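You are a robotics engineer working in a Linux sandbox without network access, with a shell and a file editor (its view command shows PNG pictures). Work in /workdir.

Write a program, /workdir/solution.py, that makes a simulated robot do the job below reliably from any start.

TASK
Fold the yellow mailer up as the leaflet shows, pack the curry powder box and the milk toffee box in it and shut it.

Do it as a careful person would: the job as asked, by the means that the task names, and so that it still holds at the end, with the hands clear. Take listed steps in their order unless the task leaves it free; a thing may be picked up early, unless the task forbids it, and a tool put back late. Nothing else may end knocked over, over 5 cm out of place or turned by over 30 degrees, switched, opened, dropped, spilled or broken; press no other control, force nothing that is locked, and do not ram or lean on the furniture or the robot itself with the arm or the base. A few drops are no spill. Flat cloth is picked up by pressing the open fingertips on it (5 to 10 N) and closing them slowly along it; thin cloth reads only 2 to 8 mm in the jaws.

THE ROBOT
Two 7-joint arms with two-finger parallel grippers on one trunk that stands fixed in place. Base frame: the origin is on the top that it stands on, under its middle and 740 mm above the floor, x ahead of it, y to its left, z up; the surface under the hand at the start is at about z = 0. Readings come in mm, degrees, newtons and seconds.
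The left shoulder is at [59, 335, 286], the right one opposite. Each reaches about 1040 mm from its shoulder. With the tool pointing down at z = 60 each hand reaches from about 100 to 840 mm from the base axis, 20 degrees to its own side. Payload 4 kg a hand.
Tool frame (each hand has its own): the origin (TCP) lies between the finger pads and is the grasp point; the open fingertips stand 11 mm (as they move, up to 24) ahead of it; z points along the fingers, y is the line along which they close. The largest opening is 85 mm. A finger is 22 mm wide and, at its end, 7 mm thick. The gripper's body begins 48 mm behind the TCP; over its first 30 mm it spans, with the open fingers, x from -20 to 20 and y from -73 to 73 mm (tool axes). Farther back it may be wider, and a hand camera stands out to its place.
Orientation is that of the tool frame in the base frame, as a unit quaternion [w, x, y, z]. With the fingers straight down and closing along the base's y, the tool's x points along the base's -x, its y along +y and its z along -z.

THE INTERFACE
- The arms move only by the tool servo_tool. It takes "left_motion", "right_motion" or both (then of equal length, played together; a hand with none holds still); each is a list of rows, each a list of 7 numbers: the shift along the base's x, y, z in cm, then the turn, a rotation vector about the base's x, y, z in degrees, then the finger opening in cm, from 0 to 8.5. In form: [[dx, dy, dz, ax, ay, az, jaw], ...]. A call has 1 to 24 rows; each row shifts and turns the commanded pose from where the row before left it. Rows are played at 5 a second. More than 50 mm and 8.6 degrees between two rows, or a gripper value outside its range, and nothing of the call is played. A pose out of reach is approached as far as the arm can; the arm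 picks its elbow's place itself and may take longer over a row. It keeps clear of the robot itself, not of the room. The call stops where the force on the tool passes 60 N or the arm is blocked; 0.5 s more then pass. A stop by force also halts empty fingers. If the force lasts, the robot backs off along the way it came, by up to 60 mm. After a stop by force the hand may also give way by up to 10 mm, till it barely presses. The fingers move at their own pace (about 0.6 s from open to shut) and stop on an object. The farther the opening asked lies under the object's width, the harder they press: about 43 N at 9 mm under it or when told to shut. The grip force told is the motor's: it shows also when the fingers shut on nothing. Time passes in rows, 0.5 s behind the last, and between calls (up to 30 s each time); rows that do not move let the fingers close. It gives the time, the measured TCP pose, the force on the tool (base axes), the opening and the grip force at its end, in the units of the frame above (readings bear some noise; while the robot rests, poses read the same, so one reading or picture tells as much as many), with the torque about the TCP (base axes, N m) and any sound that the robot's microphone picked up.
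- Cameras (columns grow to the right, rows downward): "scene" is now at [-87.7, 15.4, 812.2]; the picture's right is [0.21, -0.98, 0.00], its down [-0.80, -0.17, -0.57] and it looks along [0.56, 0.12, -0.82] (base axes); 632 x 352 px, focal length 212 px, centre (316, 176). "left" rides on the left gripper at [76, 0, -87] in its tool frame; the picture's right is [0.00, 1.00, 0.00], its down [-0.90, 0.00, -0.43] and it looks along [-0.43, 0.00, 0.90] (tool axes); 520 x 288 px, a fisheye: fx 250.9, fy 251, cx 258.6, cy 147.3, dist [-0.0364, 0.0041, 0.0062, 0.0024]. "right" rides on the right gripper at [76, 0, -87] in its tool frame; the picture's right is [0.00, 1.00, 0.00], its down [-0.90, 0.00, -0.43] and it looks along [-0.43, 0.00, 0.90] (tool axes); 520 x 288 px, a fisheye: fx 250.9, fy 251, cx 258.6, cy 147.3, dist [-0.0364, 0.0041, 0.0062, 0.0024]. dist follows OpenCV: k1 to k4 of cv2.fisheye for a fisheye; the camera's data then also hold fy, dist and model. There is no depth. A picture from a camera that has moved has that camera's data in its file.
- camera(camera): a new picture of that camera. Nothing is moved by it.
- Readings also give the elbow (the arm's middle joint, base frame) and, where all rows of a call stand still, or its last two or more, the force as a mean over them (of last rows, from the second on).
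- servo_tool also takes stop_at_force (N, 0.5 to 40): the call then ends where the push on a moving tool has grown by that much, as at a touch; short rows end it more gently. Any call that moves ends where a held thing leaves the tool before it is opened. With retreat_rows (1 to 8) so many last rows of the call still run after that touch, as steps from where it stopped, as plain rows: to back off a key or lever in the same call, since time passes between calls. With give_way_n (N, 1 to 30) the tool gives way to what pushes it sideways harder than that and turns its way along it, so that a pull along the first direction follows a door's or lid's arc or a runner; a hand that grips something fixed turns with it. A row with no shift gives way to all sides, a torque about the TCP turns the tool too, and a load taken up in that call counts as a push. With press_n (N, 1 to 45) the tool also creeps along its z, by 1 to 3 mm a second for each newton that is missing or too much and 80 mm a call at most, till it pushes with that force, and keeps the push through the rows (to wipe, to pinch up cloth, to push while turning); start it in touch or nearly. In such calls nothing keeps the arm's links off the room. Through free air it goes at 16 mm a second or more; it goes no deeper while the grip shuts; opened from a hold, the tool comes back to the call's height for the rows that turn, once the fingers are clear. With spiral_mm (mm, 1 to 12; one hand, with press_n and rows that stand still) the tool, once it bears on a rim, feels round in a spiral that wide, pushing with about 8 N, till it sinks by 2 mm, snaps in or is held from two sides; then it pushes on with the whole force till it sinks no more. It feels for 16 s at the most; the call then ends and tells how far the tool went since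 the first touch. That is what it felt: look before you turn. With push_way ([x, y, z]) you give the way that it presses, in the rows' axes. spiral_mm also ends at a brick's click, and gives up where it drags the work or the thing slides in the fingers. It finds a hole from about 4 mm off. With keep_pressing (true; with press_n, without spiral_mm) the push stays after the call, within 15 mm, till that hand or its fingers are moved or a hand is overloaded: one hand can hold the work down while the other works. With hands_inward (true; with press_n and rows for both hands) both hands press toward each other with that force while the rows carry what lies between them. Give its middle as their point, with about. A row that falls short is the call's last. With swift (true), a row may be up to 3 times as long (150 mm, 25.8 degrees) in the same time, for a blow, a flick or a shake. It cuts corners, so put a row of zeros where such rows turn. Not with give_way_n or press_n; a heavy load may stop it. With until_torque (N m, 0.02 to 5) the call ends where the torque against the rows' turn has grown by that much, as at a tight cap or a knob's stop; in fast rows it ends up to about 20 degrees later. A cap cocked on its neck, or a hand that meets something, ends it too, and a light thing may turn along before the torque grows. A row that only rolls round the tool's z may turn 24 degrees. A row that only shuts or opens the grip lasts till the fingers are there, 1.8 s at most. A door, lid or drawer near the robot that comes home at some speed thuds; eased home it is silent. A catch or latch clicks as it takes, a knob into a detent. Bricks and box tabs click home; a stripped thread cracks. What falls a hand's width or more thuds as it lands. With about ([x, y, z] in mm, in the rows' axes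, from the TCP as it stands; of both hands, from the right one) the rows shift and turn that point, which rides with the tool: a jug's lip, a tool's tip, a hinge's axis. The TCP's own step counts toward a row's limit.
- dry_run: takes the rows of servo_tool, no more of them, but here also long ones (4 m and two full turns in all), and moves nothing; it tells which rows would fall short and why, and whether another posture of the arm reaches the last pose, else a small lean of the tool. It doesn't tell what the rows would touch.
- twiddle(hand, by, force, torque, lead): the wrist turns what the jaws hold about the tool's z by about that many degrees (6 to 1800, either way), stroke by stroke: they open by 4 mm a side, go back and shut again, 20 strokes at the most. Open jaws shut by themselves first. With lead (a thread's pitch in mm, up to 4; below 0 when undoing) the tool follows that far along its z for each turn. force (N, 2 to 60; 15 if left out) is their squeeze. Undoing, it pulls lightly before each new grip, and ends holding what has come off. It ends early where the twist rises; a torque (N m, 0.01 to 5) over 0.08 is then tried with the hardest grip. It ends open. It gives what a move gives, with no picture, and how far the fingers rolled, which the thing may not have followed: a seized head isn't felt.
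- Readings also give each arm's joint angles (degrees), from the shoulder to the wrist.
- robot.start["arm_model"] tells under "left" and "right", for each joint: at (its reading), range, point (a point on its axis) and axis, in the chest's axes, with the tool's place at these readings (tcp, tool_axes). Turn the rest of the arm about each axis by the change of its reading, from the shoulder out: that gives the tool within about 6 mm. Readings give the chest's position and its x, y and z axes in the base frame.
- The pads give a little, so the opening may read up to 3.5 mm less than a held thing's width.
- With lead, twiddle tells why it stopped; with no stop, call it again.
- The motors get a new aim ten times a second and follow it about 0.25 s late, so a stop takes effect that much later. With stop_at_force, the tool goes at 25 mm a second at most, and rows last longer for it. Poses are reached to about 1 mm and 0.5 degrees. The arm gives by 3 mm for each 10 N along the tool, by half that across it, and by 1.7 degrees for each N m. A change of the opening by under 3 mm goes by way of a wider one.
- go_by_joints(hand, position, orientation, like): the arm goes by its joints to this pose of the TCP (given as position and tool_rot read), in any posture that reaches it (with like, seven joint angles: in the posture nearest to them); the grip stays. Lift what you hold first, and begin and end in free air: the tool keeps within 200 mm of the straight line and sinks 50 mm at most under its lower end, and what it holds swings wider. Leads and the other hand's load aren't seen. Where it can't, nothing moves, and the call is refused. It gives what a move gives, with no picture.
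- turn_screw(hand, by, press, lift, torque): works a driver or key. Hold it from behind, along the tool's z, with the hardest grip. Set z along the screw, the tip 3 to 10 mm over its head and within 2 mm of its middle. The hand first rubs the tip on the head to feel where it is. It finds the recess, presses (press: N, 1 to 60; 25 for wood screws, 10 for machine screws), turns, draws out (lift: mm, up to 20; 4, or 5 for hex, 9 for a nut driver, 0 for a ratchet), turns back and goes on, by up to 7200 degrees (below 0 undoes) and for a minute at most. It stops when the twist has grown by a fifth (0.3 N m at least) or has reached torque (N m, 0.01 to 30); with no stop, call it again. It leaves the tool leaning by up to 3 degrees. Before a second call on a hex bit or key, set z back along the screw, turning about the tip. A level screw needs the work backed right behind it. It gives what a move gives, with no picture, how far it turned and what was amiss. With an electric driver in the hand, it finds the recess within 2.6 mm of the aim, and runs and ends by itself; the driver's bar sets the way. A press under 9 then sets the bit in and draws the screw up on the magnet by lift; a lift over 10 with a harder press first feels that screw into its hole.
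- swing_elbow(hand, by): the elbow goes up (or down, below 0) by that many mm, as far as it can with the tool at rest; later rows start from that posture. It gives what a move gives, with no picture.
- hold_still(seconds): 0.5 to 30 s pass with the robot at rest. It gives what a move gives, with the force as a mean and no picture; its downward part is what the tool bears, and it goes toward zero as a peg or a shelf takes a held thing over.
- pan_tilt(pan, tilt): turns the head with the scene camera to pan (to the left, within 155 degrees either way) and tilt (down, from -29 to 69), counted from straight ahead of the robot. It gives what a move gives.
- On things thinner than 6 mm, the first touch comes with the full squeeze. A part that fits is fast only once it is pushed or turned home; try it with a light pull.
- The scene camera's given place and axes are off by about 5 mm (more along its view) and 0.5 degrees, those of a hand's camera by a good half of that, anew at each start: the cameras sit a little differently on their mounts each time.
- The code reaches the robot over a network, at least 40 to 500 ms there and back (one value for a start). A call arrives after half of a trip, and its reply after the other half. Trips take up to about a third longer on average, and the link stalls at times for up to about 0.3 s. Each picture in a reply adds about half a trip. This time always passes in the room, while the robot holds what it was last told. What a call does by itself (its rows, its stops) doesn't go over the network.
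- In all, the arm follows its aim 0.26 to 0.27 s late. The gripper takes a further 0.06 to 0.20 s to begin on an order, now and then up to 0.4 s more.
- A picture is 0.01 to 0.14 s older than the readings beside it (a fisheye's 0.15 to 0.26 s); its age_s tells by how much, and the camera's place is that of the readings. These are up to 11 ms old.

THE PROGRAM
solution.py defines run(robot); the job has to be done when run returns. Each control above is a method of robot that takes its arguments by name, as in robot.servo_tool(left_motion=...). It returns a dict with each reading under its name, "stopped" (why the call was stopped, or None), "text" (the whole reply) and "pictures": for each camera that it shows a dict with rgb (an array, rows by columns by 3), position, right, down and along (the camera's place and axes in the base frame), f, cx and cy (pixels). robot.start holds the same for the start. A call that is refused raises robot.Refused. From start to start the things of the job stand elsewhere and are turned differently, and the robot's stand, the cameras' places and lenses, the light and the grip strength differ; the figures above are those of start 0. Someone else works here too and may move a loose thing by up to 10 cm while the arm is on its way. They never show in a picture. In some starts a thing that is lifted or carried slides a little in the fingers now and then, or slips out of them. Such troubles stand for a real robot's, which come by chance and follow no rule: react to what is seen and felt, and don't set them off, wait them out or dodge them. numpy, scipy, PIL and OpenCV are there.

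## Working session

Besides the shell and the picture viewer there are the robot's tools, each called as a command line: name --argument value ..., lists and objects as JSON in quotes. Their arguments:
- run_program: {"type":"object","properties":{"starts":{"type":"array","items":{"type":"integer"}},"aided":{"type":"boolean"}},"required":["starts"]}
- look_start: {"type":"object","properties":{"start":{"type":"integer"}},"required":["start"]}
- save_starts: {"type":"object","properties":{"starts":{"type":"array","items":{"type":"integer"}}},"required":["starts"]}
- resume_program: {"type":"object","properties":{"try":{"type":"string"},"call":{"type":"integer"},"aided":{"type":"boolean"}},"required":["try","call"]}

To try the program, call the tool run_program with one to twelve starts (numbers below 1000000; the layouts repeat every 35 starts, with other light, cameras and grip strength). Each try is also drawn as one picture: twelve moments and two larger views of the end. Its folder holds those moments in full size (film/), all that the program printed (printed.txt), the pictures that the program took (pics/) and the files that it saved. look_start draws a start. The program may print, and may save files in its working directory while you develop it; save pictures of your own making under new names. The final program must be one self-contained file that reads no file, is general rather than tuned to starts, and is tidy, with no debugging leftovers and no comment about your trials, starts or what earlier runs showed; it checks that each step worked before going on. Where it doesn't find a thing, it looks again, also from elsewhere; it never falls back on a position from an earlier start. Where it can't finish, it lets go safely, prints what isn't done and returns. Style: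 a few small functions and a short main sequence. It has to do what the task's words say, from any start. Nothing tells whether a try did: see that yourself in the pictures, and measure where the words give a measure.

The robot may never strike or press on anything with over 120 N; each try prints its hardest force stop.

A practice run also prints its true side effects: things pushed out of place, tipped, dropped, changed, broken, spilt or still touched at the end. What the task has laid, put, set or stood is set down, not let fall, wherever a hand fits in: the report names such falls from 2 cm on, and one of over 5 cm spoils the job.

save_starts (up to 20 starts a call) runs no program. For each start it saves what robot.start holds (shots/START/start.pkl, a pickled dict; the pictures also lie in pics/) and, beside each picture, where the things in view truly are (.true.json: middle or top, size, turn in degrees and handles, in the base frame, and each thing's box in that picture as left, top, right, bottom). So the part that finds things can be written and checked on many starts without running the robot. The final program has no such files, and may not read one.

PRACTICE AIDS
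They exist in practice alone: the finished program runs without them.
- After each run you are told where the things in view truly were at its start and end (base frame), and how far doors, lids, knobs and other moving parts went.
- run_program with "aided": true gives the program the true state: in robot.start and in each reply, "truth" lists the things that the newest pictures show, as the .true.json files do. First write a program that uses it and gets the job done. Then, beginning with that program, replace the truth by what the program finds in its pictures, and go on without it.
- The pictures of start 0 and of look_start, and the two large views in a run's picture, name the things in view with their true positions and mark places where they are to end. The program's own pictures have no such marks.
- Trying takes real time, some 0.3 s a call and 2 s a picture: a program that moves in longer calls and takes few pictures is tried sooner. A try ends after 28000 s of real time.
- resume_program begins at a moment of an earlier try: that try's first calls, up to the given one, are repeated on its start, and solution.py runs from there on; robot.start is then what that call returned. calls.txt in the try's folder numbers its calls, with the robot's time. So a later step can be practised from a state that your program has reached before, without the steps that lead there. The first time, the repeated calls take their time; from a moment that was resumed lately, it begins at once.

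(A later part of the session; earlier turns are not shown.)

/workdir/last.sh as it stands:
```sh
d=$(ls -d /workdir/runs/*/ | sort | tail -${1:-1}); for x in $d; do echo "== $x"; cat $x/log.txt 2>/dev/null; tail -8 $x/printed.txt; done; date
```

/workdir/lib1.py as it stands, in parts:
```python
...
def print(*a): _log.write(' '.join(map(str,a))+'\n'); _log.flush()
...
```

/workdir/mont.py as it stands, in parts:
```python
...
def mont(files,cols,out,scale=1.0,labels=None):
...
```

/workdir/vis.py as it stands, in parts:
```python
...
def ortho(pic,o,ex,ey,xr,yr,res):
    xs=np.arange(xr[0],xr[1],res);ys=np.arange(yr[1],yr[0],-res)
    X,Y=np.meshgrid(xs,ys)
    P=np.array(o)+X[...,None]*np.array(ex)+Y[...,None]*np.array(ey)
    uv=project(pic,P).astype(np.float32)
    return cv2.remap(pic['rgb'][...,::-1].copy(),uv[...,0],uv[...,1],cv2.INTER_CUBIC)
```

```bash
cd /workdir; ./last.sh
```

```text
== /workdir/runs/012_start1/
   8.2 press5         L [-0.2 -0.4 13.7] f[0.2 0.5 2.4] j85.1 |  | m[0. 0. 2.] yaw96.0 tilt0
  10.1 drag           L [-29.7  -0.2  13.5] f[4.1 0.8 6. ] j85.7 |  | m[-14.    0.5   2. ] yaw96.0 tilt0
  11.7 drag           L [-59.3  -0.2  13.4] f[ 1.8 -1.   5.3] j85.7 |  | m[-26.2  -0.3   2. ] yaw95.0 tilt0
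  14.3 drag           L [-2.  -0.6 13.3] f[-2.6  0.2  6. ] j86.0 |  | m[-4.1 -0.6  2. ] yaw96.0 tilt0
  16.0 drag           L [ 0.4 29.2 13.8] f[ 0.1 -2.6  3.8] j85.3 |  | m[-3.  19.4  2. ] yaw96.0 tilt0
  17.6 drag           L [ 0.1 -1.  13.8] f[-0.5  0.6  4.2] j85.3 |  | m[-3.6  4.4  2. ] yaw96.0 tilt0
  18.5 press15        L [ 0.1 -1.  13.6] f[ 1.7  1.4 12.8] j85.5 |  | m[-3.6  4.4  2. ] yaw96.0 tilt0
  20.1 drag           L [-28.   -1.1  12.8] f[ 3.6  0.  11.6] j86.6 |  | m[-18.6   5.    2. ] yaw96.0 tilt0
  22.0 drag           L [-56.9  -1.1  12.6] f[ 5.3  0.  15.7] j86.6 |  | m[-35.7   4.8   2. ] yaw95.0 tilt0
  24.6 drag           L [-5.5 -1.3 12.3] f[-5.5 -0.  14.1] j86.6 | F=1 lo=1 lfe=1 lbe=1 | m[-13.6   4.4   2. ] yaw95.0 tilt0
  26.3 drag           L [-0.7 25.7 11.4] f[ 0.4 -6.3 12. ] j87.8 | F=1 lfe=1 lbe=1 | m[-9.2 27.1  2. ] yaw96.0 tilt0
  27.9 drag           L [-0.3  1.5 10.9] f[ 0.2  5.6 14.6] j87.8 | F=1 lfe=1 lbe=1 | m[-10.3   7.1   2. ] yaw95.0 tilt0
  29.8 turn15         L [ 0.1 -1.4 10.9] f[-0.  -0.2  8.2] j87.8 | F=1 lfe=1 lbe=1 | m[-10.3   7.1   2. ] yaw95.0 tilt0
  31.4 turn0          L [-0.5 -2.4 10.7] f[ 0.  -0.7  9.8] j87.8 | F=1 lfe=1 lbe=1 | m[-10.3   7.1   2. ] yaw95.0 tilt0
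   >> stopped in row 1 (left hand): the held thing left the tool; the commanded pose is now the measured one
  39.6 both0          L [109.6   0.3  26.9] f[-0.1  2.2  9.4] j0.0 R [-109.6    0.9   26.7] f[-0.2  2.1  5.7] j0.0 | lbe=1 lfe=1 F=1 | m[0. 0. 2.] yaw95.0 tilt0
  41.2 both10         L [108.9   7.8  26.7] f[ 0.7 -3.7  7.4] j0.0 R [-108.   -28.2   26.9] f[-1.4  4.7  9.6] j0.0 | lfe=1 lbe=1 F=1 | m[-0.3 -3.   2. ] yaw99.0 tilt0
  42.9 both20         L [102.6  17.3  27. ] f[ 2.3 -3.3  8.9] j0.0 R [-103.5  -57.9   26.8] f[-0.5  2.8  5.2] j0.0 | lfe=1 F=1 lbe=1 | m[-2.6 -6.8  2. ] yaw103.0 tilt0
  45.0 both0          L [109.2 -17.5  27. ] f[-1.9  2.1  3.5] j0.0 R [-108.8  -23.7   26.7] f[ 1.3 -3.7  6.5] j0.0 | lfe=1 lbe=1 F=1 | m[-0.5 -6.   2. ] yaw94.0 tilt0
  47.1 both-20        L [104.5 -58.4  26.9] f[0.9 3.1 5.6] j0.0 R [-104.1   18.1   26.6] f[-0.  -1.6  6.2] j0.0 | lfe=1 lbe=1 F=1 | m[ 2.7 -3.3  2. ] yaw83.0 tilt0
  49.7 both0          L [108.3  -2.6  26.6] f[-1.5 -4.5  8.1] j0.0 R [-109.7    2.    26.7] f[0.3 3.3 7.1] j0.0 | lfe=1 lbe=1 F=1 | m[0.3 3.  2. ] yaw90.0 tilt0
  57.5 behind         R [ 277.1 -350.1   28.7] f[0.7 0.1 0.4] j0.0 | lfe=1 lbe=1 F=1 | m[200.  28.   2.] yaw90.0 tilt0
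  59.1 push           R [ 256.2 -347.3   28.2] f[0.  0.1 0.5] j0.0 | lfe=1 lbe=1 F=1 | m[200.  28.   2.] yaw90.0 tilt0
{'name': 'curry powder box', 'centre': [184.0, -357.0, 9.0], 'size': [92.0, 54.0, 18.0], 'yaw': 167.0, 'tilt': 0, 'foot_top_z': [0.0, 18.0]}
  61.0 push           R [ 235.4 -344.6   27.8] f[ 0.  -0.3 -0.4] j0.0 | lfe=1 lbe=1 F=1 | m[200.  28.   2.] yaw90.0 tilt0
{'name': 'curry powder box', 'centre': [166.0, -358.0, 9.0], 'size': [92.0, 54.0, 18.0], 'yaw': 174.0, 'tilt': 0, 'foot_top_z': [0.0, 18.0]}
  62.8 push           R [ 215.2 -342.5   29.3] f[ 0.1 -0.3 -1.2] j0.0 | lfe=1 lbe=1 F=1 | m[200.  28.   2.] yaw90.0 tilt0
{'name': 'curry powder box', 'centre': [148.0, -359.0, 9.0], 'size': [92.0, 54.0, 18.0], 'yaw': -180.0, 'tilt': 0, 'foot_top_z': [0.0, 18.0]}
  64.7 push           R [ 195.9 -339.1   28.5] f[ 0.5 -0.4  0.5] j0.0 | lbe=1 lfe=1 F=1 | m[200.  28.   2.] yaw90.0 tilt0
{'name': 'curry powder box', 'centre': [130.0, -361.0, 9.0], 'size': [92.0, 54.0, 18.0], 'yaw': -175.0, 'tilt': 0, 'foot_top_z': [0.0, 18.0]}
  66.5 push           R [ 176.  -336.8   28.8] f[ 0.2 -0.6 -0.2] j0.0 | lbe=1 lfe=1 F=1 | m[200.  28.   2.] yaw90.0 tilt0
{'name': 'curry powder box', 'centre': [112.0, -364.0, 9.0], 'size': [92.0, 54.0, 18.0], 'yaw': -170.0, 'tilt': 0, 'foot_top_z': [0.0, 18.0]}
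  68.4 push           R [ 155.2 -333.2   29.4] f[-0.3 -0.6 -0.5] j0.0 | lbe=1 lfe=1 F=1 | m[200.  28.   2.] yaw90.0 tilt0
{'name': 'curry powder box', 'centre': [95.0, -368.0, 9.0], 'size': [92.0, 54.0, 18.0], 'yaw': -163.0, 'tilt': 0, 'foot_top_z': [0.0, 18.0]}
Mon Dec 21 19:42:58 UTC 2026
```

```bash
cd /workdir; ls; ls runs; cat lib1.py; cat vis.py; cat mont.py; cat geo.py
```

```text
geo.py
last.sh
lib0.py
lib1.py
mont.py
pics
runs
shots
solution.py
start0
v
vis.py
003_start15
004_start1
005_start1
006_start1
007_start1
008_start1
009_start1
010_start1
011_start1
012_start1
import numpy as np, cv2, pickle, time
from scipy.spatial.transform import Rotation as Rot
np.set_printoptions(precision=1,suppress=True,linewidth=200)
def quat2R(q): return Rot.from_quat([q[1],q[2],q[3],q[0]]).as_matrix()
def R2quat(R):
    q=Rot.from_matrix(R).as_quat(); return [float(q[3]),float(q[0]),float(q[1]),float(q[2])]
def rv(v): return Rot.from_rotvec(np.radians(np.array(v,float))).as_matrix()
def Rx(a): return rv([a,0,0])
def Ry(a): return rv([0,a,0])
def Rz(a): return rv([0,0,a])
def A(*v): return np.array(v,float)
DOWN=np.diag([-1.,1,-1])
SH={'front wall':'F','back wall':'B','lid':'Lid','tuck flap':'Tk','left front ear':'lfe','left back ear':'lbe','right front ear':'rfe','right back ear':'rbe','left outer wall':'lo','left wall top':'lt','left inner wall':'li','right outer wall':'ro','right wall top':'rt','right inner wall':'ri','left lid wing':'lw','right lid wing':'rw'}
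_log=open('log.txt','w')
def print(*a): _log.write(' '.join(map(str,a))+'\n'); _log.flush()
def tipd(j): return float(np.interp(j,[0,20,40,55,70,85],[23.9,23.9,22.5,19.9,16.2,10.8]))
class B:
    def __init__(s,robot):
        s.r=robot; s.last=robot.start; s.jaw={h:min(85,robot.start[h+'_opening']) for h in('left','right')}
        s.cmd={h:s.pose(h) for h in s.jaw}; s.T={}; s.c=A(0,0,0); s.M=np.eye(3); s.note(robot.start)
    def note(s,r):
        s.seen={t['name']:t for t in r.get('truth',[])}; s.T.update(s.seen)
    def frame(s):
        m=s.T['yellow mailer']; s.c=A(*m['centre'][:2],0); s.M=Rz(m['yaw'])
    def pose(s,h): return np.array(s.last[h+'_position'],float),quat2R(s.last[h+'_tool_rot'])
    def mpose(s,h):
        p,R=s.pose(h); return s.M.T@(p-s.c),s.M.T@R
    def play(s,paths,step=45,astep=8,**kw):
        "paths: hand -> list of (p,R,jaw) in the mailer frame"
        n=max(len(v) for v in paths.values()); rows={h:[] for h in paths}
        cur={h:s.cmd[h] for h in paths}
        for i in range(n):
            seg={};m=1
            for h,v in paths.items():
                p,R,j=v[min(i,len(v)-1)]; p=s.c+s.M@np.array(p,float); R=s.M@R
                d=p-cur[h][0]; w=np.degrees(Rot.from_matrix(R@cur[h][1].T).as_rotvec())
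                if j is not None: s.jaw[h]=j
                seg[h]=(d,w,s.jaw[h]); cur[h]=(p,R)
                m=int(max(m,np.ceil(np.linalg.norm(d)/step),np.ceil(np.linalg.norm(w)/astep)))
            for h,(d,w,j) in seg.items(): rows[h]+=[[*map(float,d/m/10),*map(float,w/m),float(j/10)]]*m
        N=len(next(iter(rows.values())))
        for i in range(0,N,24):
            s.last=s.r.servo_tool(**{h+'_motion':v[i:i+24] for h,v in rows.items()},**kw); s.note(s.last)
            odd=[l for l in s.last['text'].split('\n') if not l.startswith(('time:','left_','right_','chest','head pan','left joints','right joints'))]
            for l in odd:
                if 'as much as was asked' not in l: print('   >>',l[:260])
            if s.last['stopped']: break
        for h in paths: s.cmd[h]=s.pose(h) if (s.last['stopped'] or kw or np.linalg.norm(s.pose(h)[0]-cur[h][0])>4) else cur[h]
        return s.last
    measured=False
    def move(s,h,p,R=None,jaw=None,**kw):
        return s.play({h:[(p,s.M.T@s.cmd[h][1] if R is None else R,jaw)]},**kw)
    def by(s,h,d,jaw=None,**kw):
        return s.move(h,s.M.T@(s.cmd[h][0]-s.c)+A(*d),None,jaw,**kw)
    def wait(s,t): s.last=s.r.hold_still(seconds=t); s.note(s.last)
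    def snap(s,c,name=None):
        r=s.r.camera(camera=c); s.note(r)
        if name: pickle.dump(r,open(name+'.pkl','wb'))
        return r
    def log(s,tag,*hands):
        o=f"{s.last['time']:6.1f} {tag:14s}"
        for h in hands:
            o+=f" {h[0].upper()} {s.mpose(h)[0]} f{s.M.T@np.array(s.last[h+'_ft_force'])} j{s.last[h+'_opening']:.1f}"
        o+=' | '+' '.join(f"{SH[n[14:]]}={t['now']:.0f}" for n,t in s.seen.items() if 'now' in t and abs(t['now'])>0.5)
        m=s.seen.get('yellow mailer')
        if m: o+=f" | m{s.M.T@(A(*m['centre'])-s.c)} yaw{m['yaw']} tilt{m['tilt']}"
        for k in s.last:
            if 'sound' in k or 'heard' in k: o+=f' {k}:{s.last[k]}'
        print(o)
def hold(b,h,xy,R,jaw=85,n=30):
    b.move(h,[*xy,110],R,jaw); b.move(h,[*xy,tipd(jaw)+9],R)
    b.by(h,[0,0,-12],stop_at_force=4,step=4)
    b.by(h,[0,0,0],press_n=n); b.by(h,[0,0,0],press_n=n,keep_pressing=True); b.log('hold',h)
def lift(b,h,edge,n,r,R,half,angles,N=12):
    "edge: point on the free edge; n: outward direction; half: finger half size along n"
    edge=A(*edge,0);n=A(*n,0);Z=A(0,0,1)
    p=edge+n*(half+4)
    b.move(h,p+Z*100,R,0); b.move(h,p+Z*30); b.move(h,p+Z*23.2,step=3); b.log('down',h)
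    def way(a): return list(map(float,b.M@(-n*np.cos(np.radians(a))-Z*np.sin(np.radians(a)))))
    b.by(h,-n*5,press_n=N,push_way=way(0),step=1); b.log('edge',h)
    a=0
    for a1 in angles:
        t0,t=np.radians([a,a1])
        b.by(h,-n*r*(np.cos(t0)-np.cos(t))+Z*r*(np.sin(t)-np.sin(t0)),press_n=N,push_way=way((a+a1)/2),step=3); b.log(f'arc{a1}',h); a=a1
    b.by(h,n*25+Z*25); b.log('rel',h)
import numpy as np,cv2,pickle
def project(pic,P):
    d=np.asarray(P,float)-pic['position']
    x,y,z=d@pic['right'],d@pic['down'],d@pic['along']
    if pic.get('model')=='fisheye':
        r=np.hypot(x,y)+1e-9; t=np.arctan2(r,z); k=pic['dist']; t2=t*t
        td=t*(1+t2*(k[0]+t2*(k[1]+t2*(k[2]+t2*k[3]))))
        return np.stack([pic['cx']+pic['f']*td*x/r,pic['cy']+pic['fy']*td*y/r],-1)
    z=np.maximum(z,1e-6)
    return np.stack([pic['cx']+pic['f']*x/z,pic['cy']+pic['f']*y/z],-1)
def ortho(pic,o,ex,ey,xr,yr,res):
    xs=np.arange(xr[0],xr[1],res);ys=np.arange(yr[1],yr[0],-res)
    X,Y=np.meshgrid(xs,ys)
    P=np.array(o)+X[...,None]*np.array(ex)+Y[...,None]*np.array(ey)
    uv=project(pic,P).astype(np.float32)
    return cv2.remap(pic['rgb'][...,::-1].copy(),uv[...,0],uv[...,1],cv2.INTER_CUBIC)
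import sys,cv2,numpy as np
def mont(files,cols,out,scale=1.0,labels=None):
    ims=[cv2.imread(f) if isinstance(f,str) else f for f in files]
    ims=[cv2.resize(i,None,fx=scale,fy=scale,interpolation=cv2.INTER_CUBIC if scale>1 else cv2.INTER_AREA) for i in ims]
    h=max(i.shape[0] for i in ims);w=max(i.shape[1] for i in ims)
    rows=(len(ims)+cols-1)//cols
    M=np.zeros((rows*h,cols*w,3),np.uint8)
    for k,i in enumerate(ims):
        r,c=divmod(k,cols);M[r*h:r*h+i.shape[0],c*w:c*w+i.shape[1]]=i
        if labels: cv2.putText(M,str(labels[k]),(c*w+4,r*h+16),0,0.55,(0,255,255),1,cv2.LINE_AA)
    cv2.imwrite(out,M)
if __name__=='__main__':
    fs=sys.argv[4:]
    mont(fs,int(sys.argv[2]),sys.argv[1],float(sys.argv[3]),[f.split('/')[-1][:-4] for f in fs])
import json,glob,pickle,numpy as np,collections
D=collections.defaultdict(list)
for f in glob.glob('shots/*/pics/*.true.json'):
    T={t['name']:t for t in json.load(open(f))['things']}
    if 'yellow mailer' not in T: continue
    m=T['yellow mailer']; a=np.radians(m['yaw']); R=np.array([[np.cos(a),-np.sin(a),0],[np.sin(a),np.cos(a),0],[0,0,1]]); c=np.array(m['centre']);c[2]=0
    for n,t in T.items():
        if 'moves' in t:
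            h=t.get('handles',[[np.nan]*3])[0]
            D[n].append(np.r_[R.T@(t['centre']-c),R.T@(t['pivot']-c),R.T@t['axis'],R.T@(h-c),t['shut_open']])
np.set_printoptions(precision=1,suppress=True,linewidth=200)
for n in sorted(D): print(f'{n[14:]:20s}',len(D[n]),np.mean(D[n],0))
```

```bash
cd /workdir; cat solution.py | sed -n '100,260p'; ls runs/012*; cat shots/0/pics/000_scene.true.json | head -c 5000
```

```text
    def both(a,t,P):
        b.play({'left':[(Rz(a)@A(110,0,26.8)+t,RL,0)],'right':[(Rz(a)@A(-110,0,26.8)+t,RL,0)]},press_n=P,step=6); b.log(f'both{a}','left','right')
    both(0,A(0,0,0),8)
    for a,t in ((10,(0,-10,0)),(20,(0,-20,0)),(0,(0,-20,0)),(-20,(0,-20,0)),(0,(0,0,0))): both(a,A(*t),8)
    b.play({'left':[([130,-60,200],RL,0)],'right':[([-110,-60,200],RL,0)]})
    # push the curry box against the right arm's base
    b.c=A(0,0,0); b.M=np.eye(3)
    b.move('left',[350,250,250])
    R=Ry(30)@DOWN
    b.move('right',[300,-350,150],R); b.move('right',[275,-350,30],R); b.log('behind','right')
    for i in range(6):
        b.by('right',[-20,3,0],step=5,stop_at_force=8); b.snap('scene'); b.log('push','right'); print(b.seen.get('curry powder box'))
    b.by('right',[40,0,60])
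calls.txt
film
film.png
log.txt
pics
printed.txt
solution.py
{"time_s": 0.0, "things": [{"name": "yellow mailer", "centre": [608.0, 417.0, 2.0], "size": [176.0, 103.0, 3.0], "yaw": 174.0, "tilt": 0, "foot_top_z": [0.0, 3.0], "box": [250, 129, 284, 157]}, {"name": "curry powder box", "centre": [795.0, 200.0, 9.0], "size": [92.0, 54.0, 18.0], "yaw": -25.0, "tilt": 0, "foot_top_z": [0.0, 18.0], "box": [307, 116, 325, 131]}, {"name": "yellow mailer inside", "top": [607.0, 413.0, 3.0], "size": [132.0, 76.0], "yaw": 174.0}, {"name": "milk toffee box", "centre": [302.0, 297.0, 9.0], "size": [84.0, 48.0, 17.0], "yaw": -159.0, "tilt": 0, "foot_top_z": [0.0, 17.0], "box": [264, 187, 276, 207]}, {"name": "stove tank", "centre": [530.0, -425.0, 101.0], "size": [226.0, 226.0, 202.0], "yaw": 0.0, "tilt": 0, "foot_top_z": [0.0, 202.0], "box": [413, 141, 485, 207]}, {"name": "heat shield", "centre": [325.0, -340.0, 46.0], "size": [126.0, 126.0, 92.0], "yaw": 0.0, "tilt": 0, "foot_top_z": [0.0, 92.0], "box": [407, 198, 452, 238]}, {"name": "yellow mailer right inner wall", "centre": [423.0, 438.0, 2.0], "handles": [[401.0, 440.0, 2.0]], "moves": "turns", "axis": [0.11, 0.99, 0.0], "pivot": [452.0, 434.0, 2.0], "now": 0.0, "shut_open": [90.0, 0.0], "box": [238, 163, 262, 178]}, {"name": "yellow mailer right wall top", "centre": [456.0, 434.0, 2.0], "moves": "turns", "axis": [0.11, 0.99, 0.0], "pivot": [459.0, 434.0, 2.0], "now": 0.0, "shut_open": [90.0, 0.0]}, {"name": "yellow mailer right front ear", "centre": [510.0, 509.0, 2.0], "handles": [[492.0, 507.0, 2.0]], "moves": "turns", "axis": [0.11, 0.99, 0.0], "pivot": [532.0, 509.0, 2.0], "now": -0.0, "shut_open": [90.0, 0.0], "box": [238, 149, 250, 159]}, {"name": "leaflet", "centre": [530.0, -162.0, 133.0], "size": [420.0, 193.0, 265.0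], "yaw": 0.0, "tilt": 0, "foot_top_z": [0.0, 265.0], "box": [355, 96, 403, 219]}, {"name": "yellow mailer right outer wall", "centre": [489.0, 430.0, 2.0], "moves": "turns", "axis": [0.11, 0.99, 0.0], "pivot": [520.0, 427.0, 2.0], "now": -0.0, "shut_open": [90.0, 0.0], "box": [244, 153, 269, 167]}, {"name": "yellow mailer right back ear", "centre": [492.0, 349.0, 2.0], "handles": [[476.0, 355.0, 2.0]], "moves": "turns", "axis": [0.11, 0.99, 0.0], "pivot": [514.0, 344.0, 2.0], "now": -0.0, "shut_open": [90.0, 0.0], "box": [266, 157, 280, 167]}, {"name": "yellow mailer front wall", "centre": [617.0, 499.0, 2.0], "moves": "turns", "axis": [0.99, -0.11, 0.0], "pivot": [613.0, 469.0, 2.0], "now": 0.0, "shut_open": [90.0, 0.0], "box": [240, 127, 266, 152]}, {"name": "pan support", "centre": [798.0, -403.0, 11.0], "size": [182.0, 181.0, 22.0], "yaw": 10.0, "tilt": 0, "foot_top_z": [0.0, 22.0], "box": [412, 128, 449, 155]}, {"name": "wide pierced sleeve", "centre": [195.0, -455.0, 38.0], "size": [96.0, 96.0, 76.0], "yaw": 0.0, "tilt": 0, "foot_top_z": [0.0, 76.0], "box": [445, 242, 485, 266]}]}
```

View /workdir/start0/pics/000_scene.png

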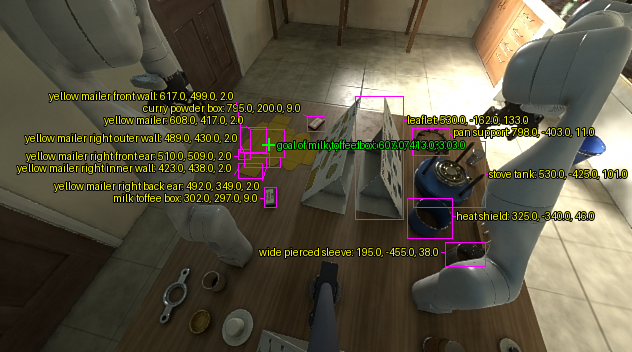

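```bash
cd /workdir; ls v pics | head -60; ls runs/003_start15 runs/003_start15/pics
```

```text
pics:

v:
a.png
b.png
runs/003_start15:
blank0.pkl
blank1.pkl
blank2.pkl
blank3.pkl
calls.txt
film
film.png
leaf0.pkl
leaf1.pkl
leaf2.pkl
leaf3.pkl
leaf4.pkl
leaf5.pkl
pics
printed.txt
scene0.pkl
scene1.pkl
scene2.pkl
scene3.pkl
solution.py

runs/003_start15/pics:
000_left.json
000_left.png
000_right.json
000_right.png
000_scene.json
000_scene.png
002_left.json
002_left.png
004_left.json
004_left.png
007_left.json
007_left.png
009_left.json
009_left.png
011_left.json
011_left.png
014_left.json
014_left.png
017_left.json
017_left.png
018_scene.json
018_scene.png
020_left.json
020_left.png
021_scene.json
021_scene.png
023_left.json
023_left.png
024_scene.json
024_scene.png
026_left.json
026_left.png
027_scene.json
027_scene.png
```

```bash
cd /workdir; python3 mont.py v/a.png 3 1.0 runs/003_start15/pics/0{02,04,07,09,11,14,17,20,23}_left.png; python3 - <<'E'
import json,glob
for s in list(range(0,14))+list(range(15,20))+list(range(21,35))+[49]:
    T={}
    for f in glob.glob(f'shots/{s}/pics/*.true.json'):
        for t in json.load(open(f))['things']: T[t['name']]=t
    o=f'{s:2d} '
    for n,k in(('yellow mailer','M'),('curry powder box','cur'),('milk toffee box','tof'),('leaflet','lf')):
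        t=T.get(n); o+= f"{k}({t['centre'][0]:.0f},{t['centre'][1]:.0f},{t['yaw']:.0f}) " if t else f'{k}(-) '
    o+=' | '+' '.join(f"{n[:9]}({t['centre'][0]:.0f},{t['centre'][1]:.0f})" for n,t in T.items() if 'mailer' not in n and n not in('curry powder box','milk toffee box','leaflet') and 'size' in t and t['centre'][0]>-60 and n not in ('stove tank','pan support'))
    print(o)
E
```

```text
 0 M(608,417,174) cur(795,200,-25) tof(302,297,-159) lf(530,-162,0)  | heat shie(325,-340) wide pier(195,-455)
 1 M(209,39,96) cur(188,-357,165) tof(214,454,40) lf(-)  | 
 2 M(494,417,62) cur(858,375,176) tof(304,313,-95) lf(530,-162,0)  | 
 3 M(537,423,-175) cur(851,400,-31) tof(282,203,-18) lf(530,-162,0)  | 
 4 M(536,469,-149) cur(910,434,114) tof(228,349,129) lf(530,-162,0)  | 
 5 M(491,438,-176) cur(904,441,-110) tof(230,393,71) lf(530,46,180)  | 
 6 M(557,417,-163) cur(828,441,41) tof(316,311,-67) lf(530,-162,0)  | 
 7 M(468,426,-179) cur(834,400,-84) tof(274,319,-6) lf(530,-162,0)  | 
 8 M(489,398,-146) cur(817,449,73) tof(258,362,-55) lf(530,-162,0)  | 
 9 M(605,432,-138) cur(882,366,-32) tof(199,357,-169) lf(530,-162,0)  | 
10 M(502,420,-175) cur(901,486,138) tof(261,271,94) lf(530,-162,0)  | 
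11 M(519,473,-171) cur(830,377,27) tof(328,256,-27) lf(530,46,-180)  | 
12 M(466,427,-174) cur(843,416,21) tof(213,219,-95) lf(530,46,180)  | 
13 M(208,60,88) cur(192,-253,26) tof(4,233,-176) lf(-)  | 
15 M(92,-134,-90) cur(230,150,-115) tof(201,-301,-126) lf(661,-70,90)  | dough rol(255,-750)
16 M(516,400,145) cur(832,425,157) tof(233,448,138) lf(530,-162,0)  | 
17 M(533,414,169) cur(836,290,56) tof(200,463,-125) lf(530,-162,0)  | steel bar(-50,360)
18 M(178,22,64) cur(-2,-220,-34) tof(243,423,-20) lf(-)  | 
19 M(83,163,-78) cur(285,420,-114) tof(49,-218,113) lf(661,130,90)  | 
21 M(482,437,162) cur(862,284,114) tof(229,295,-20) lf(530,-162,0)  | 
22 M(504,444,-170) cur(847,288,12) tof(271,282,-29) lf(530,-162,0)  | 
23 M(197,-58,111) cur(234,-411,-158) tof(59,191,-74) lf(-)  | 
24 M(183,21,95) cur(-1,-167,172) tof(161,282,-178) lf(-)  | 
25 M(536,473,155) cur(804,441,-89) tof(228,382,88) lf(530,-162,0)  | 
26 M(491,462,165) cur(838,321,10) tof(262,289,15) lf(530,-162,0)  | 
27 M(536,416,-155) cur(852,371,-123) tof(248,328,29) lf(530,-162,0)  | 
28 M(491,494,171) cur(776,373,-61) tof(208,316,99) lf(624,58,179)  | 
29 M(594,440,177) cur(875,454,45) tof(263,281,-146) lf(530,-162,0)  | 
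30 M(562,458,-148) cur(813,455,122) tof(242,350,-144) lf(530,46,180)  | 
31 M(587,476,-170) cur(886,273,13) tof(200,439,46) lf(530,-162,0)  | 
32 M(184,-144,74) cur(259,-370,-33) tof(20,140,-16) lf(-)  | 
33 M(164,2,114) cur(173,344,18) tof(192,-334,81) lf(661,30,90)  | 
34 M(585,411,-151) cur(883,298,-59) tof(244,332,-16) lf(530,-162,0)  | 
49 M(511,444,177) cur(892,246,40) tof(222,335,-136) lf(530,-161,0)  | 
```

View /workdir/v/a.png

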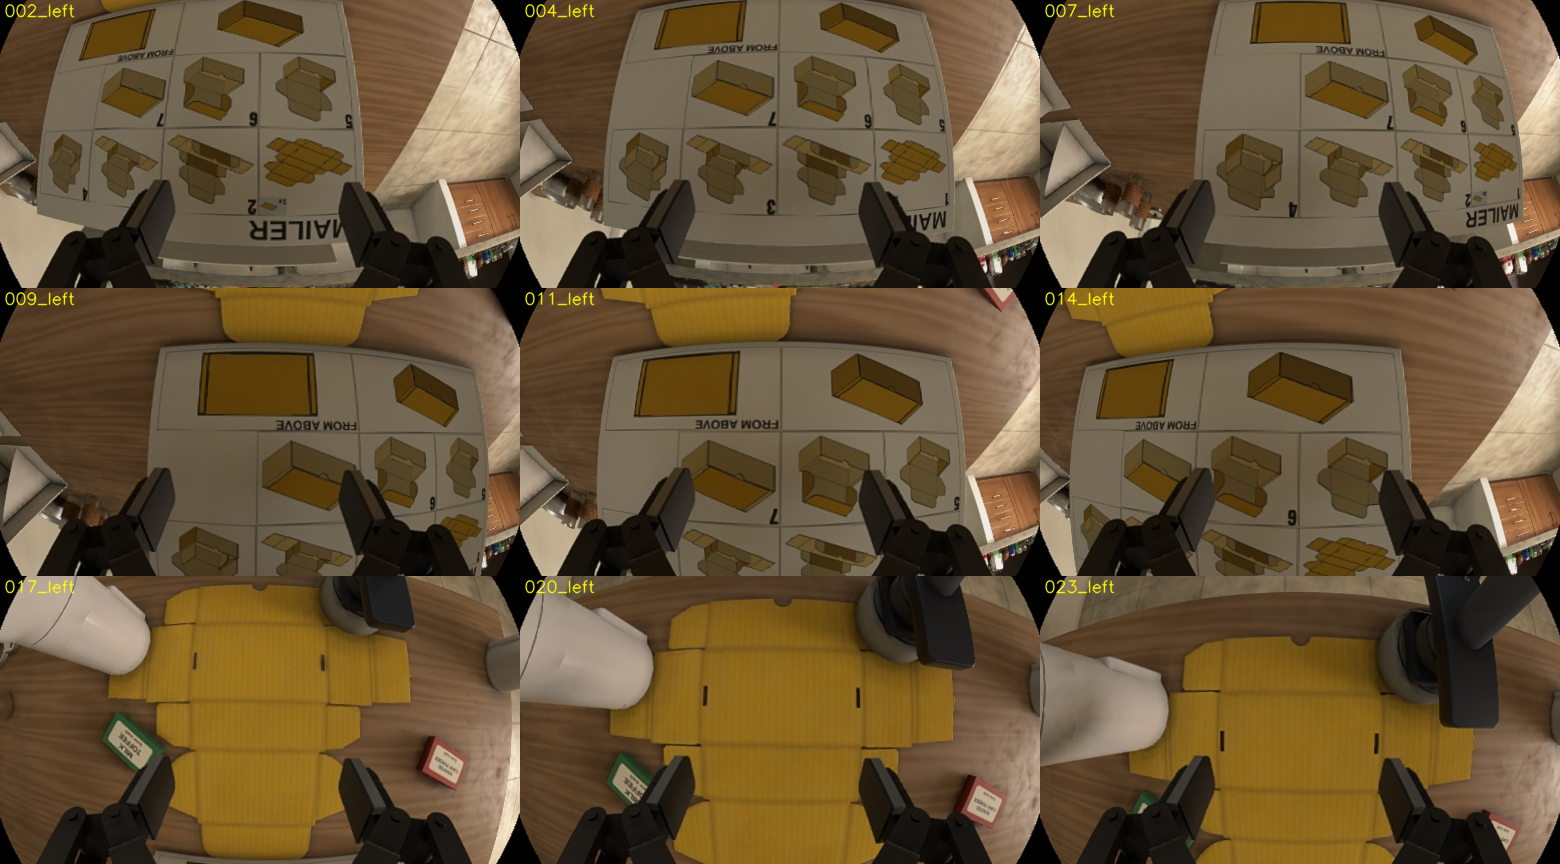

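```bash
cd /workdir; python3 - <<'E'
import pickle,numpy as np
s=pickle.load(open('shots/0/start.pkl','rb'))
print(s.keys())
for h in('left',):
    m=s['arm_model'][h]
    for k,v in m.items():
        if isinstance(v,list) and isinstance(v[0],dict):
            for j in v: print(j)
        else: print(k,v)
print([j['range'] for j in s['arm_model']['right']['joints']])
from vis import *
from mont import mont
ims=[];lab=[]
for st in (0,2,5,9,28,31,16,25,1,13,18,23,24,32,33,15,19,17):
    s=pickle.load(open(f'shots/{st}/start.pkl','rb'))
    p=s['pictures']['scene']
    im=ortho(p,[0,0,0],[0,-1,0],[1,0,0],(-800,800),(-250,1000),5)
    for v in range(-800,801,200):
        cv2.line(im,(int((v+800)/5),0),(int((v+800)/5),4),(0,255,0),1)
    for v in range(-200,1001,200):
        cv2.line(im,(0,int((1000-v)/5)),(4,int((1000-v)/5)),(0,255,0),1)
    ims.append(im);lab.append(st)
mont(ims,6,'v/a.png',1.0,lab)
E
```

```text
dict_keys(['stopped', 'text', 'time', 'left_position', 'left_tool_rot', 'left_ft_force', 'left_ft_torque', 'left_opening', 'left_grip_force', 'left_joint angles', 'left_elbow', 'right_position', 'right_tool_rot', 'right_ft_force', 'right_ft_torque', 'right_opening', 'right_grip_force', 'right_joint angles', 'right_elbow', 'chest position', 'chest axes', 'head pan, tilt', 'pictures', 'arm_model'])
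at [-11.62, 10.22, 27.35, 89.49, -4.73, 81.43, -140.68]
range [[-175.0, 175.0], [-126.0, 126.0], [-175.0, 175.0], [2.0, 145.0], [-175.0, 175.0], [-117.0, 117.0], [-175.0, 175.0]]
point [[60.0, 330.0, -128.3], [58.9, 335.3, 0.0], [94.2, 349.0, 207.1], [134.7, 351.6, 413.6], [298.2, 477.2, 382.0], [379.4, 543.4, 366.3], [379.5, 543.3, 198.8]]
axis [[0.0, 0.0, -1.0], [-0.2014, 0.9795, 0.0], [0.1738, 0.0358, 0.9841], [-0.6218, 0.779, 0.0815], [0.7652, 0.6264, -0.1489], [-0.6334, 0.7738, -0.0001], [0.0001, 0.0, -1.0]]
slides [False, False, False, False, False, False, False]
tcp [379.5, 543.3, 56.8]
tool_axes [[-1.0, 0.0003, -0.0001], [0.0003, 1.0, 0.0], [0.0001, 0.0, -1.0]]Traceback (most recent call last):
  File "<stdin>", line 10, in <module>
KeyError: 'joints'
```

View /workdir/v/a.png

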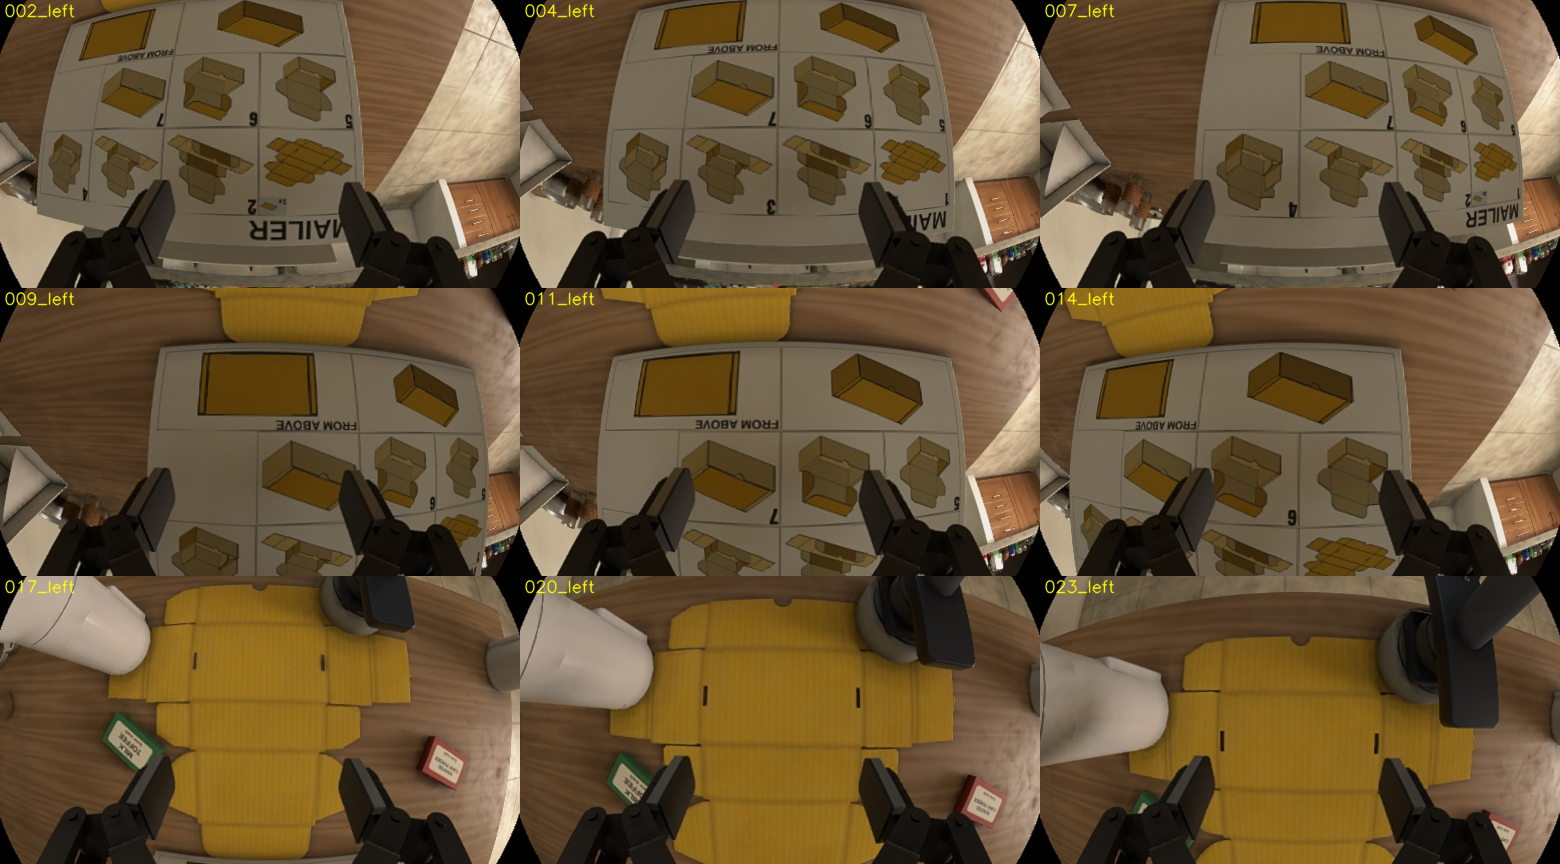

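```bash
cd /workdir; python3 - <<'E'
import pickle,numpy as np
from vis import *
from mont import mont
ims=[];lab=[]
for st in (0,2,5,9,28,31,16,25,1,13,18,23,24,32,33,15,19,17):
    s=pickle.load(open(f'shots/{st}/start.pkl','rb'))
    p=s['pictures']['scene']
    im=ortho(p,[0,0,0],[0,-1,0],[1,0,0],(-800,800),(-250,1000),5)
    for v in range(-800,801,200):
        cv2.line(im,(int((v+800)/5),0),(int((v+800)/5),4),(0,255,0),1)
    for v in range(-200,1001,200):
        cv2.line(im,(0,int((1000-v)/5)),(4,int((1000-v)/5)),(0,255,0),1)
    ims.append(im);lab.append(st)
    print(st,s['left_position'],s['right_position'],s['left_joint angles'][6],s['right_joint angles'][6],s['head pan, tilt'])
mont(ims,6,'v/a.png',1.0,lab)
E
```

```text
0 [379.7, 543.1, 342.6] [519.9, -449.7, 319.5] -140.7 -142.1 [12.0, 55.2]
2 [367.8, 507.7, 323.5] [371.9, 54.5, 277.6] -146.2 127.6 [33.6, 47.8]
5 [482.8, 499.0, 280.0] [374.2, 39.1, 297.6] -142.6 130.7 [50.1, 48.9]
9 [450.4, 533.1, 257.9] [374.0, 41.1, 328.4] -138.8 131.6 [12.6, 59.6]
28 [388.9, 491.7, 333.8] [376.2, 13.7, 330.9] -149.0 132.4 [25.6, 53.1]
31 [403.1, 480.4, 318.9] [373.9, 43.7, 342.8] -144.3 130.7 [25.2, 52.3]
16 [409.5, 429.7, 314.8] [370.8, 63.1, 326.8] -148.1 129.0 [40.8, 44.8]
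25 [423.5, 437.5, 291.8] [376.2, 2.2, 269.6] -152.3 133.7 [45.5, 58.3]
1 [459.4, 290.9, 259.9] [372.3, -53.6, 326.5] 140.6 136.5 [10.7, 67.6]
13 [494.5, 342.6, 319.4] [455.6, -62.6, 275.4] -154.5 137.6 [12.5, 59.7]
18 [564.9, 467.6, 244.1] [374.1, -39.9, 326.6] -144.0 135.7 [-3.2, 64.4]
23 [543.2, -16.1, 321.0] [467.0, -453.5, 259.2] 144.5 -146.6 [-11.9, 62.4]
24 [493.8, 322.6, 264.5] [457.3, -48.4, 257.4] -158.5 136.4 [-8.1, 64.1]
32 [453.8, -75.3, 341.5] [383.9, -555.6, 335.1] 135.5 -139.2 [-24.0, 68.8]
33 [435.2, 148.7, 275.0] [439.2, -137.4, 317.3] 143.8 141.8 [3.4, 64.4]
15 [372.6, -51.0, 256.4] [398.8, -595.9, 341.5] 128.2 -136.9 [-6.0, 71.4]
19 [420.4, 465.3, 287.3] [374.8, 33.2, 307.8] -145.5 131.8 [-9.9, 68.8]
17 [62.5, 676.5, 311.4] [370.4, 66.1, 262.2] -89.3 128.3 [40.4, 61.7]
```

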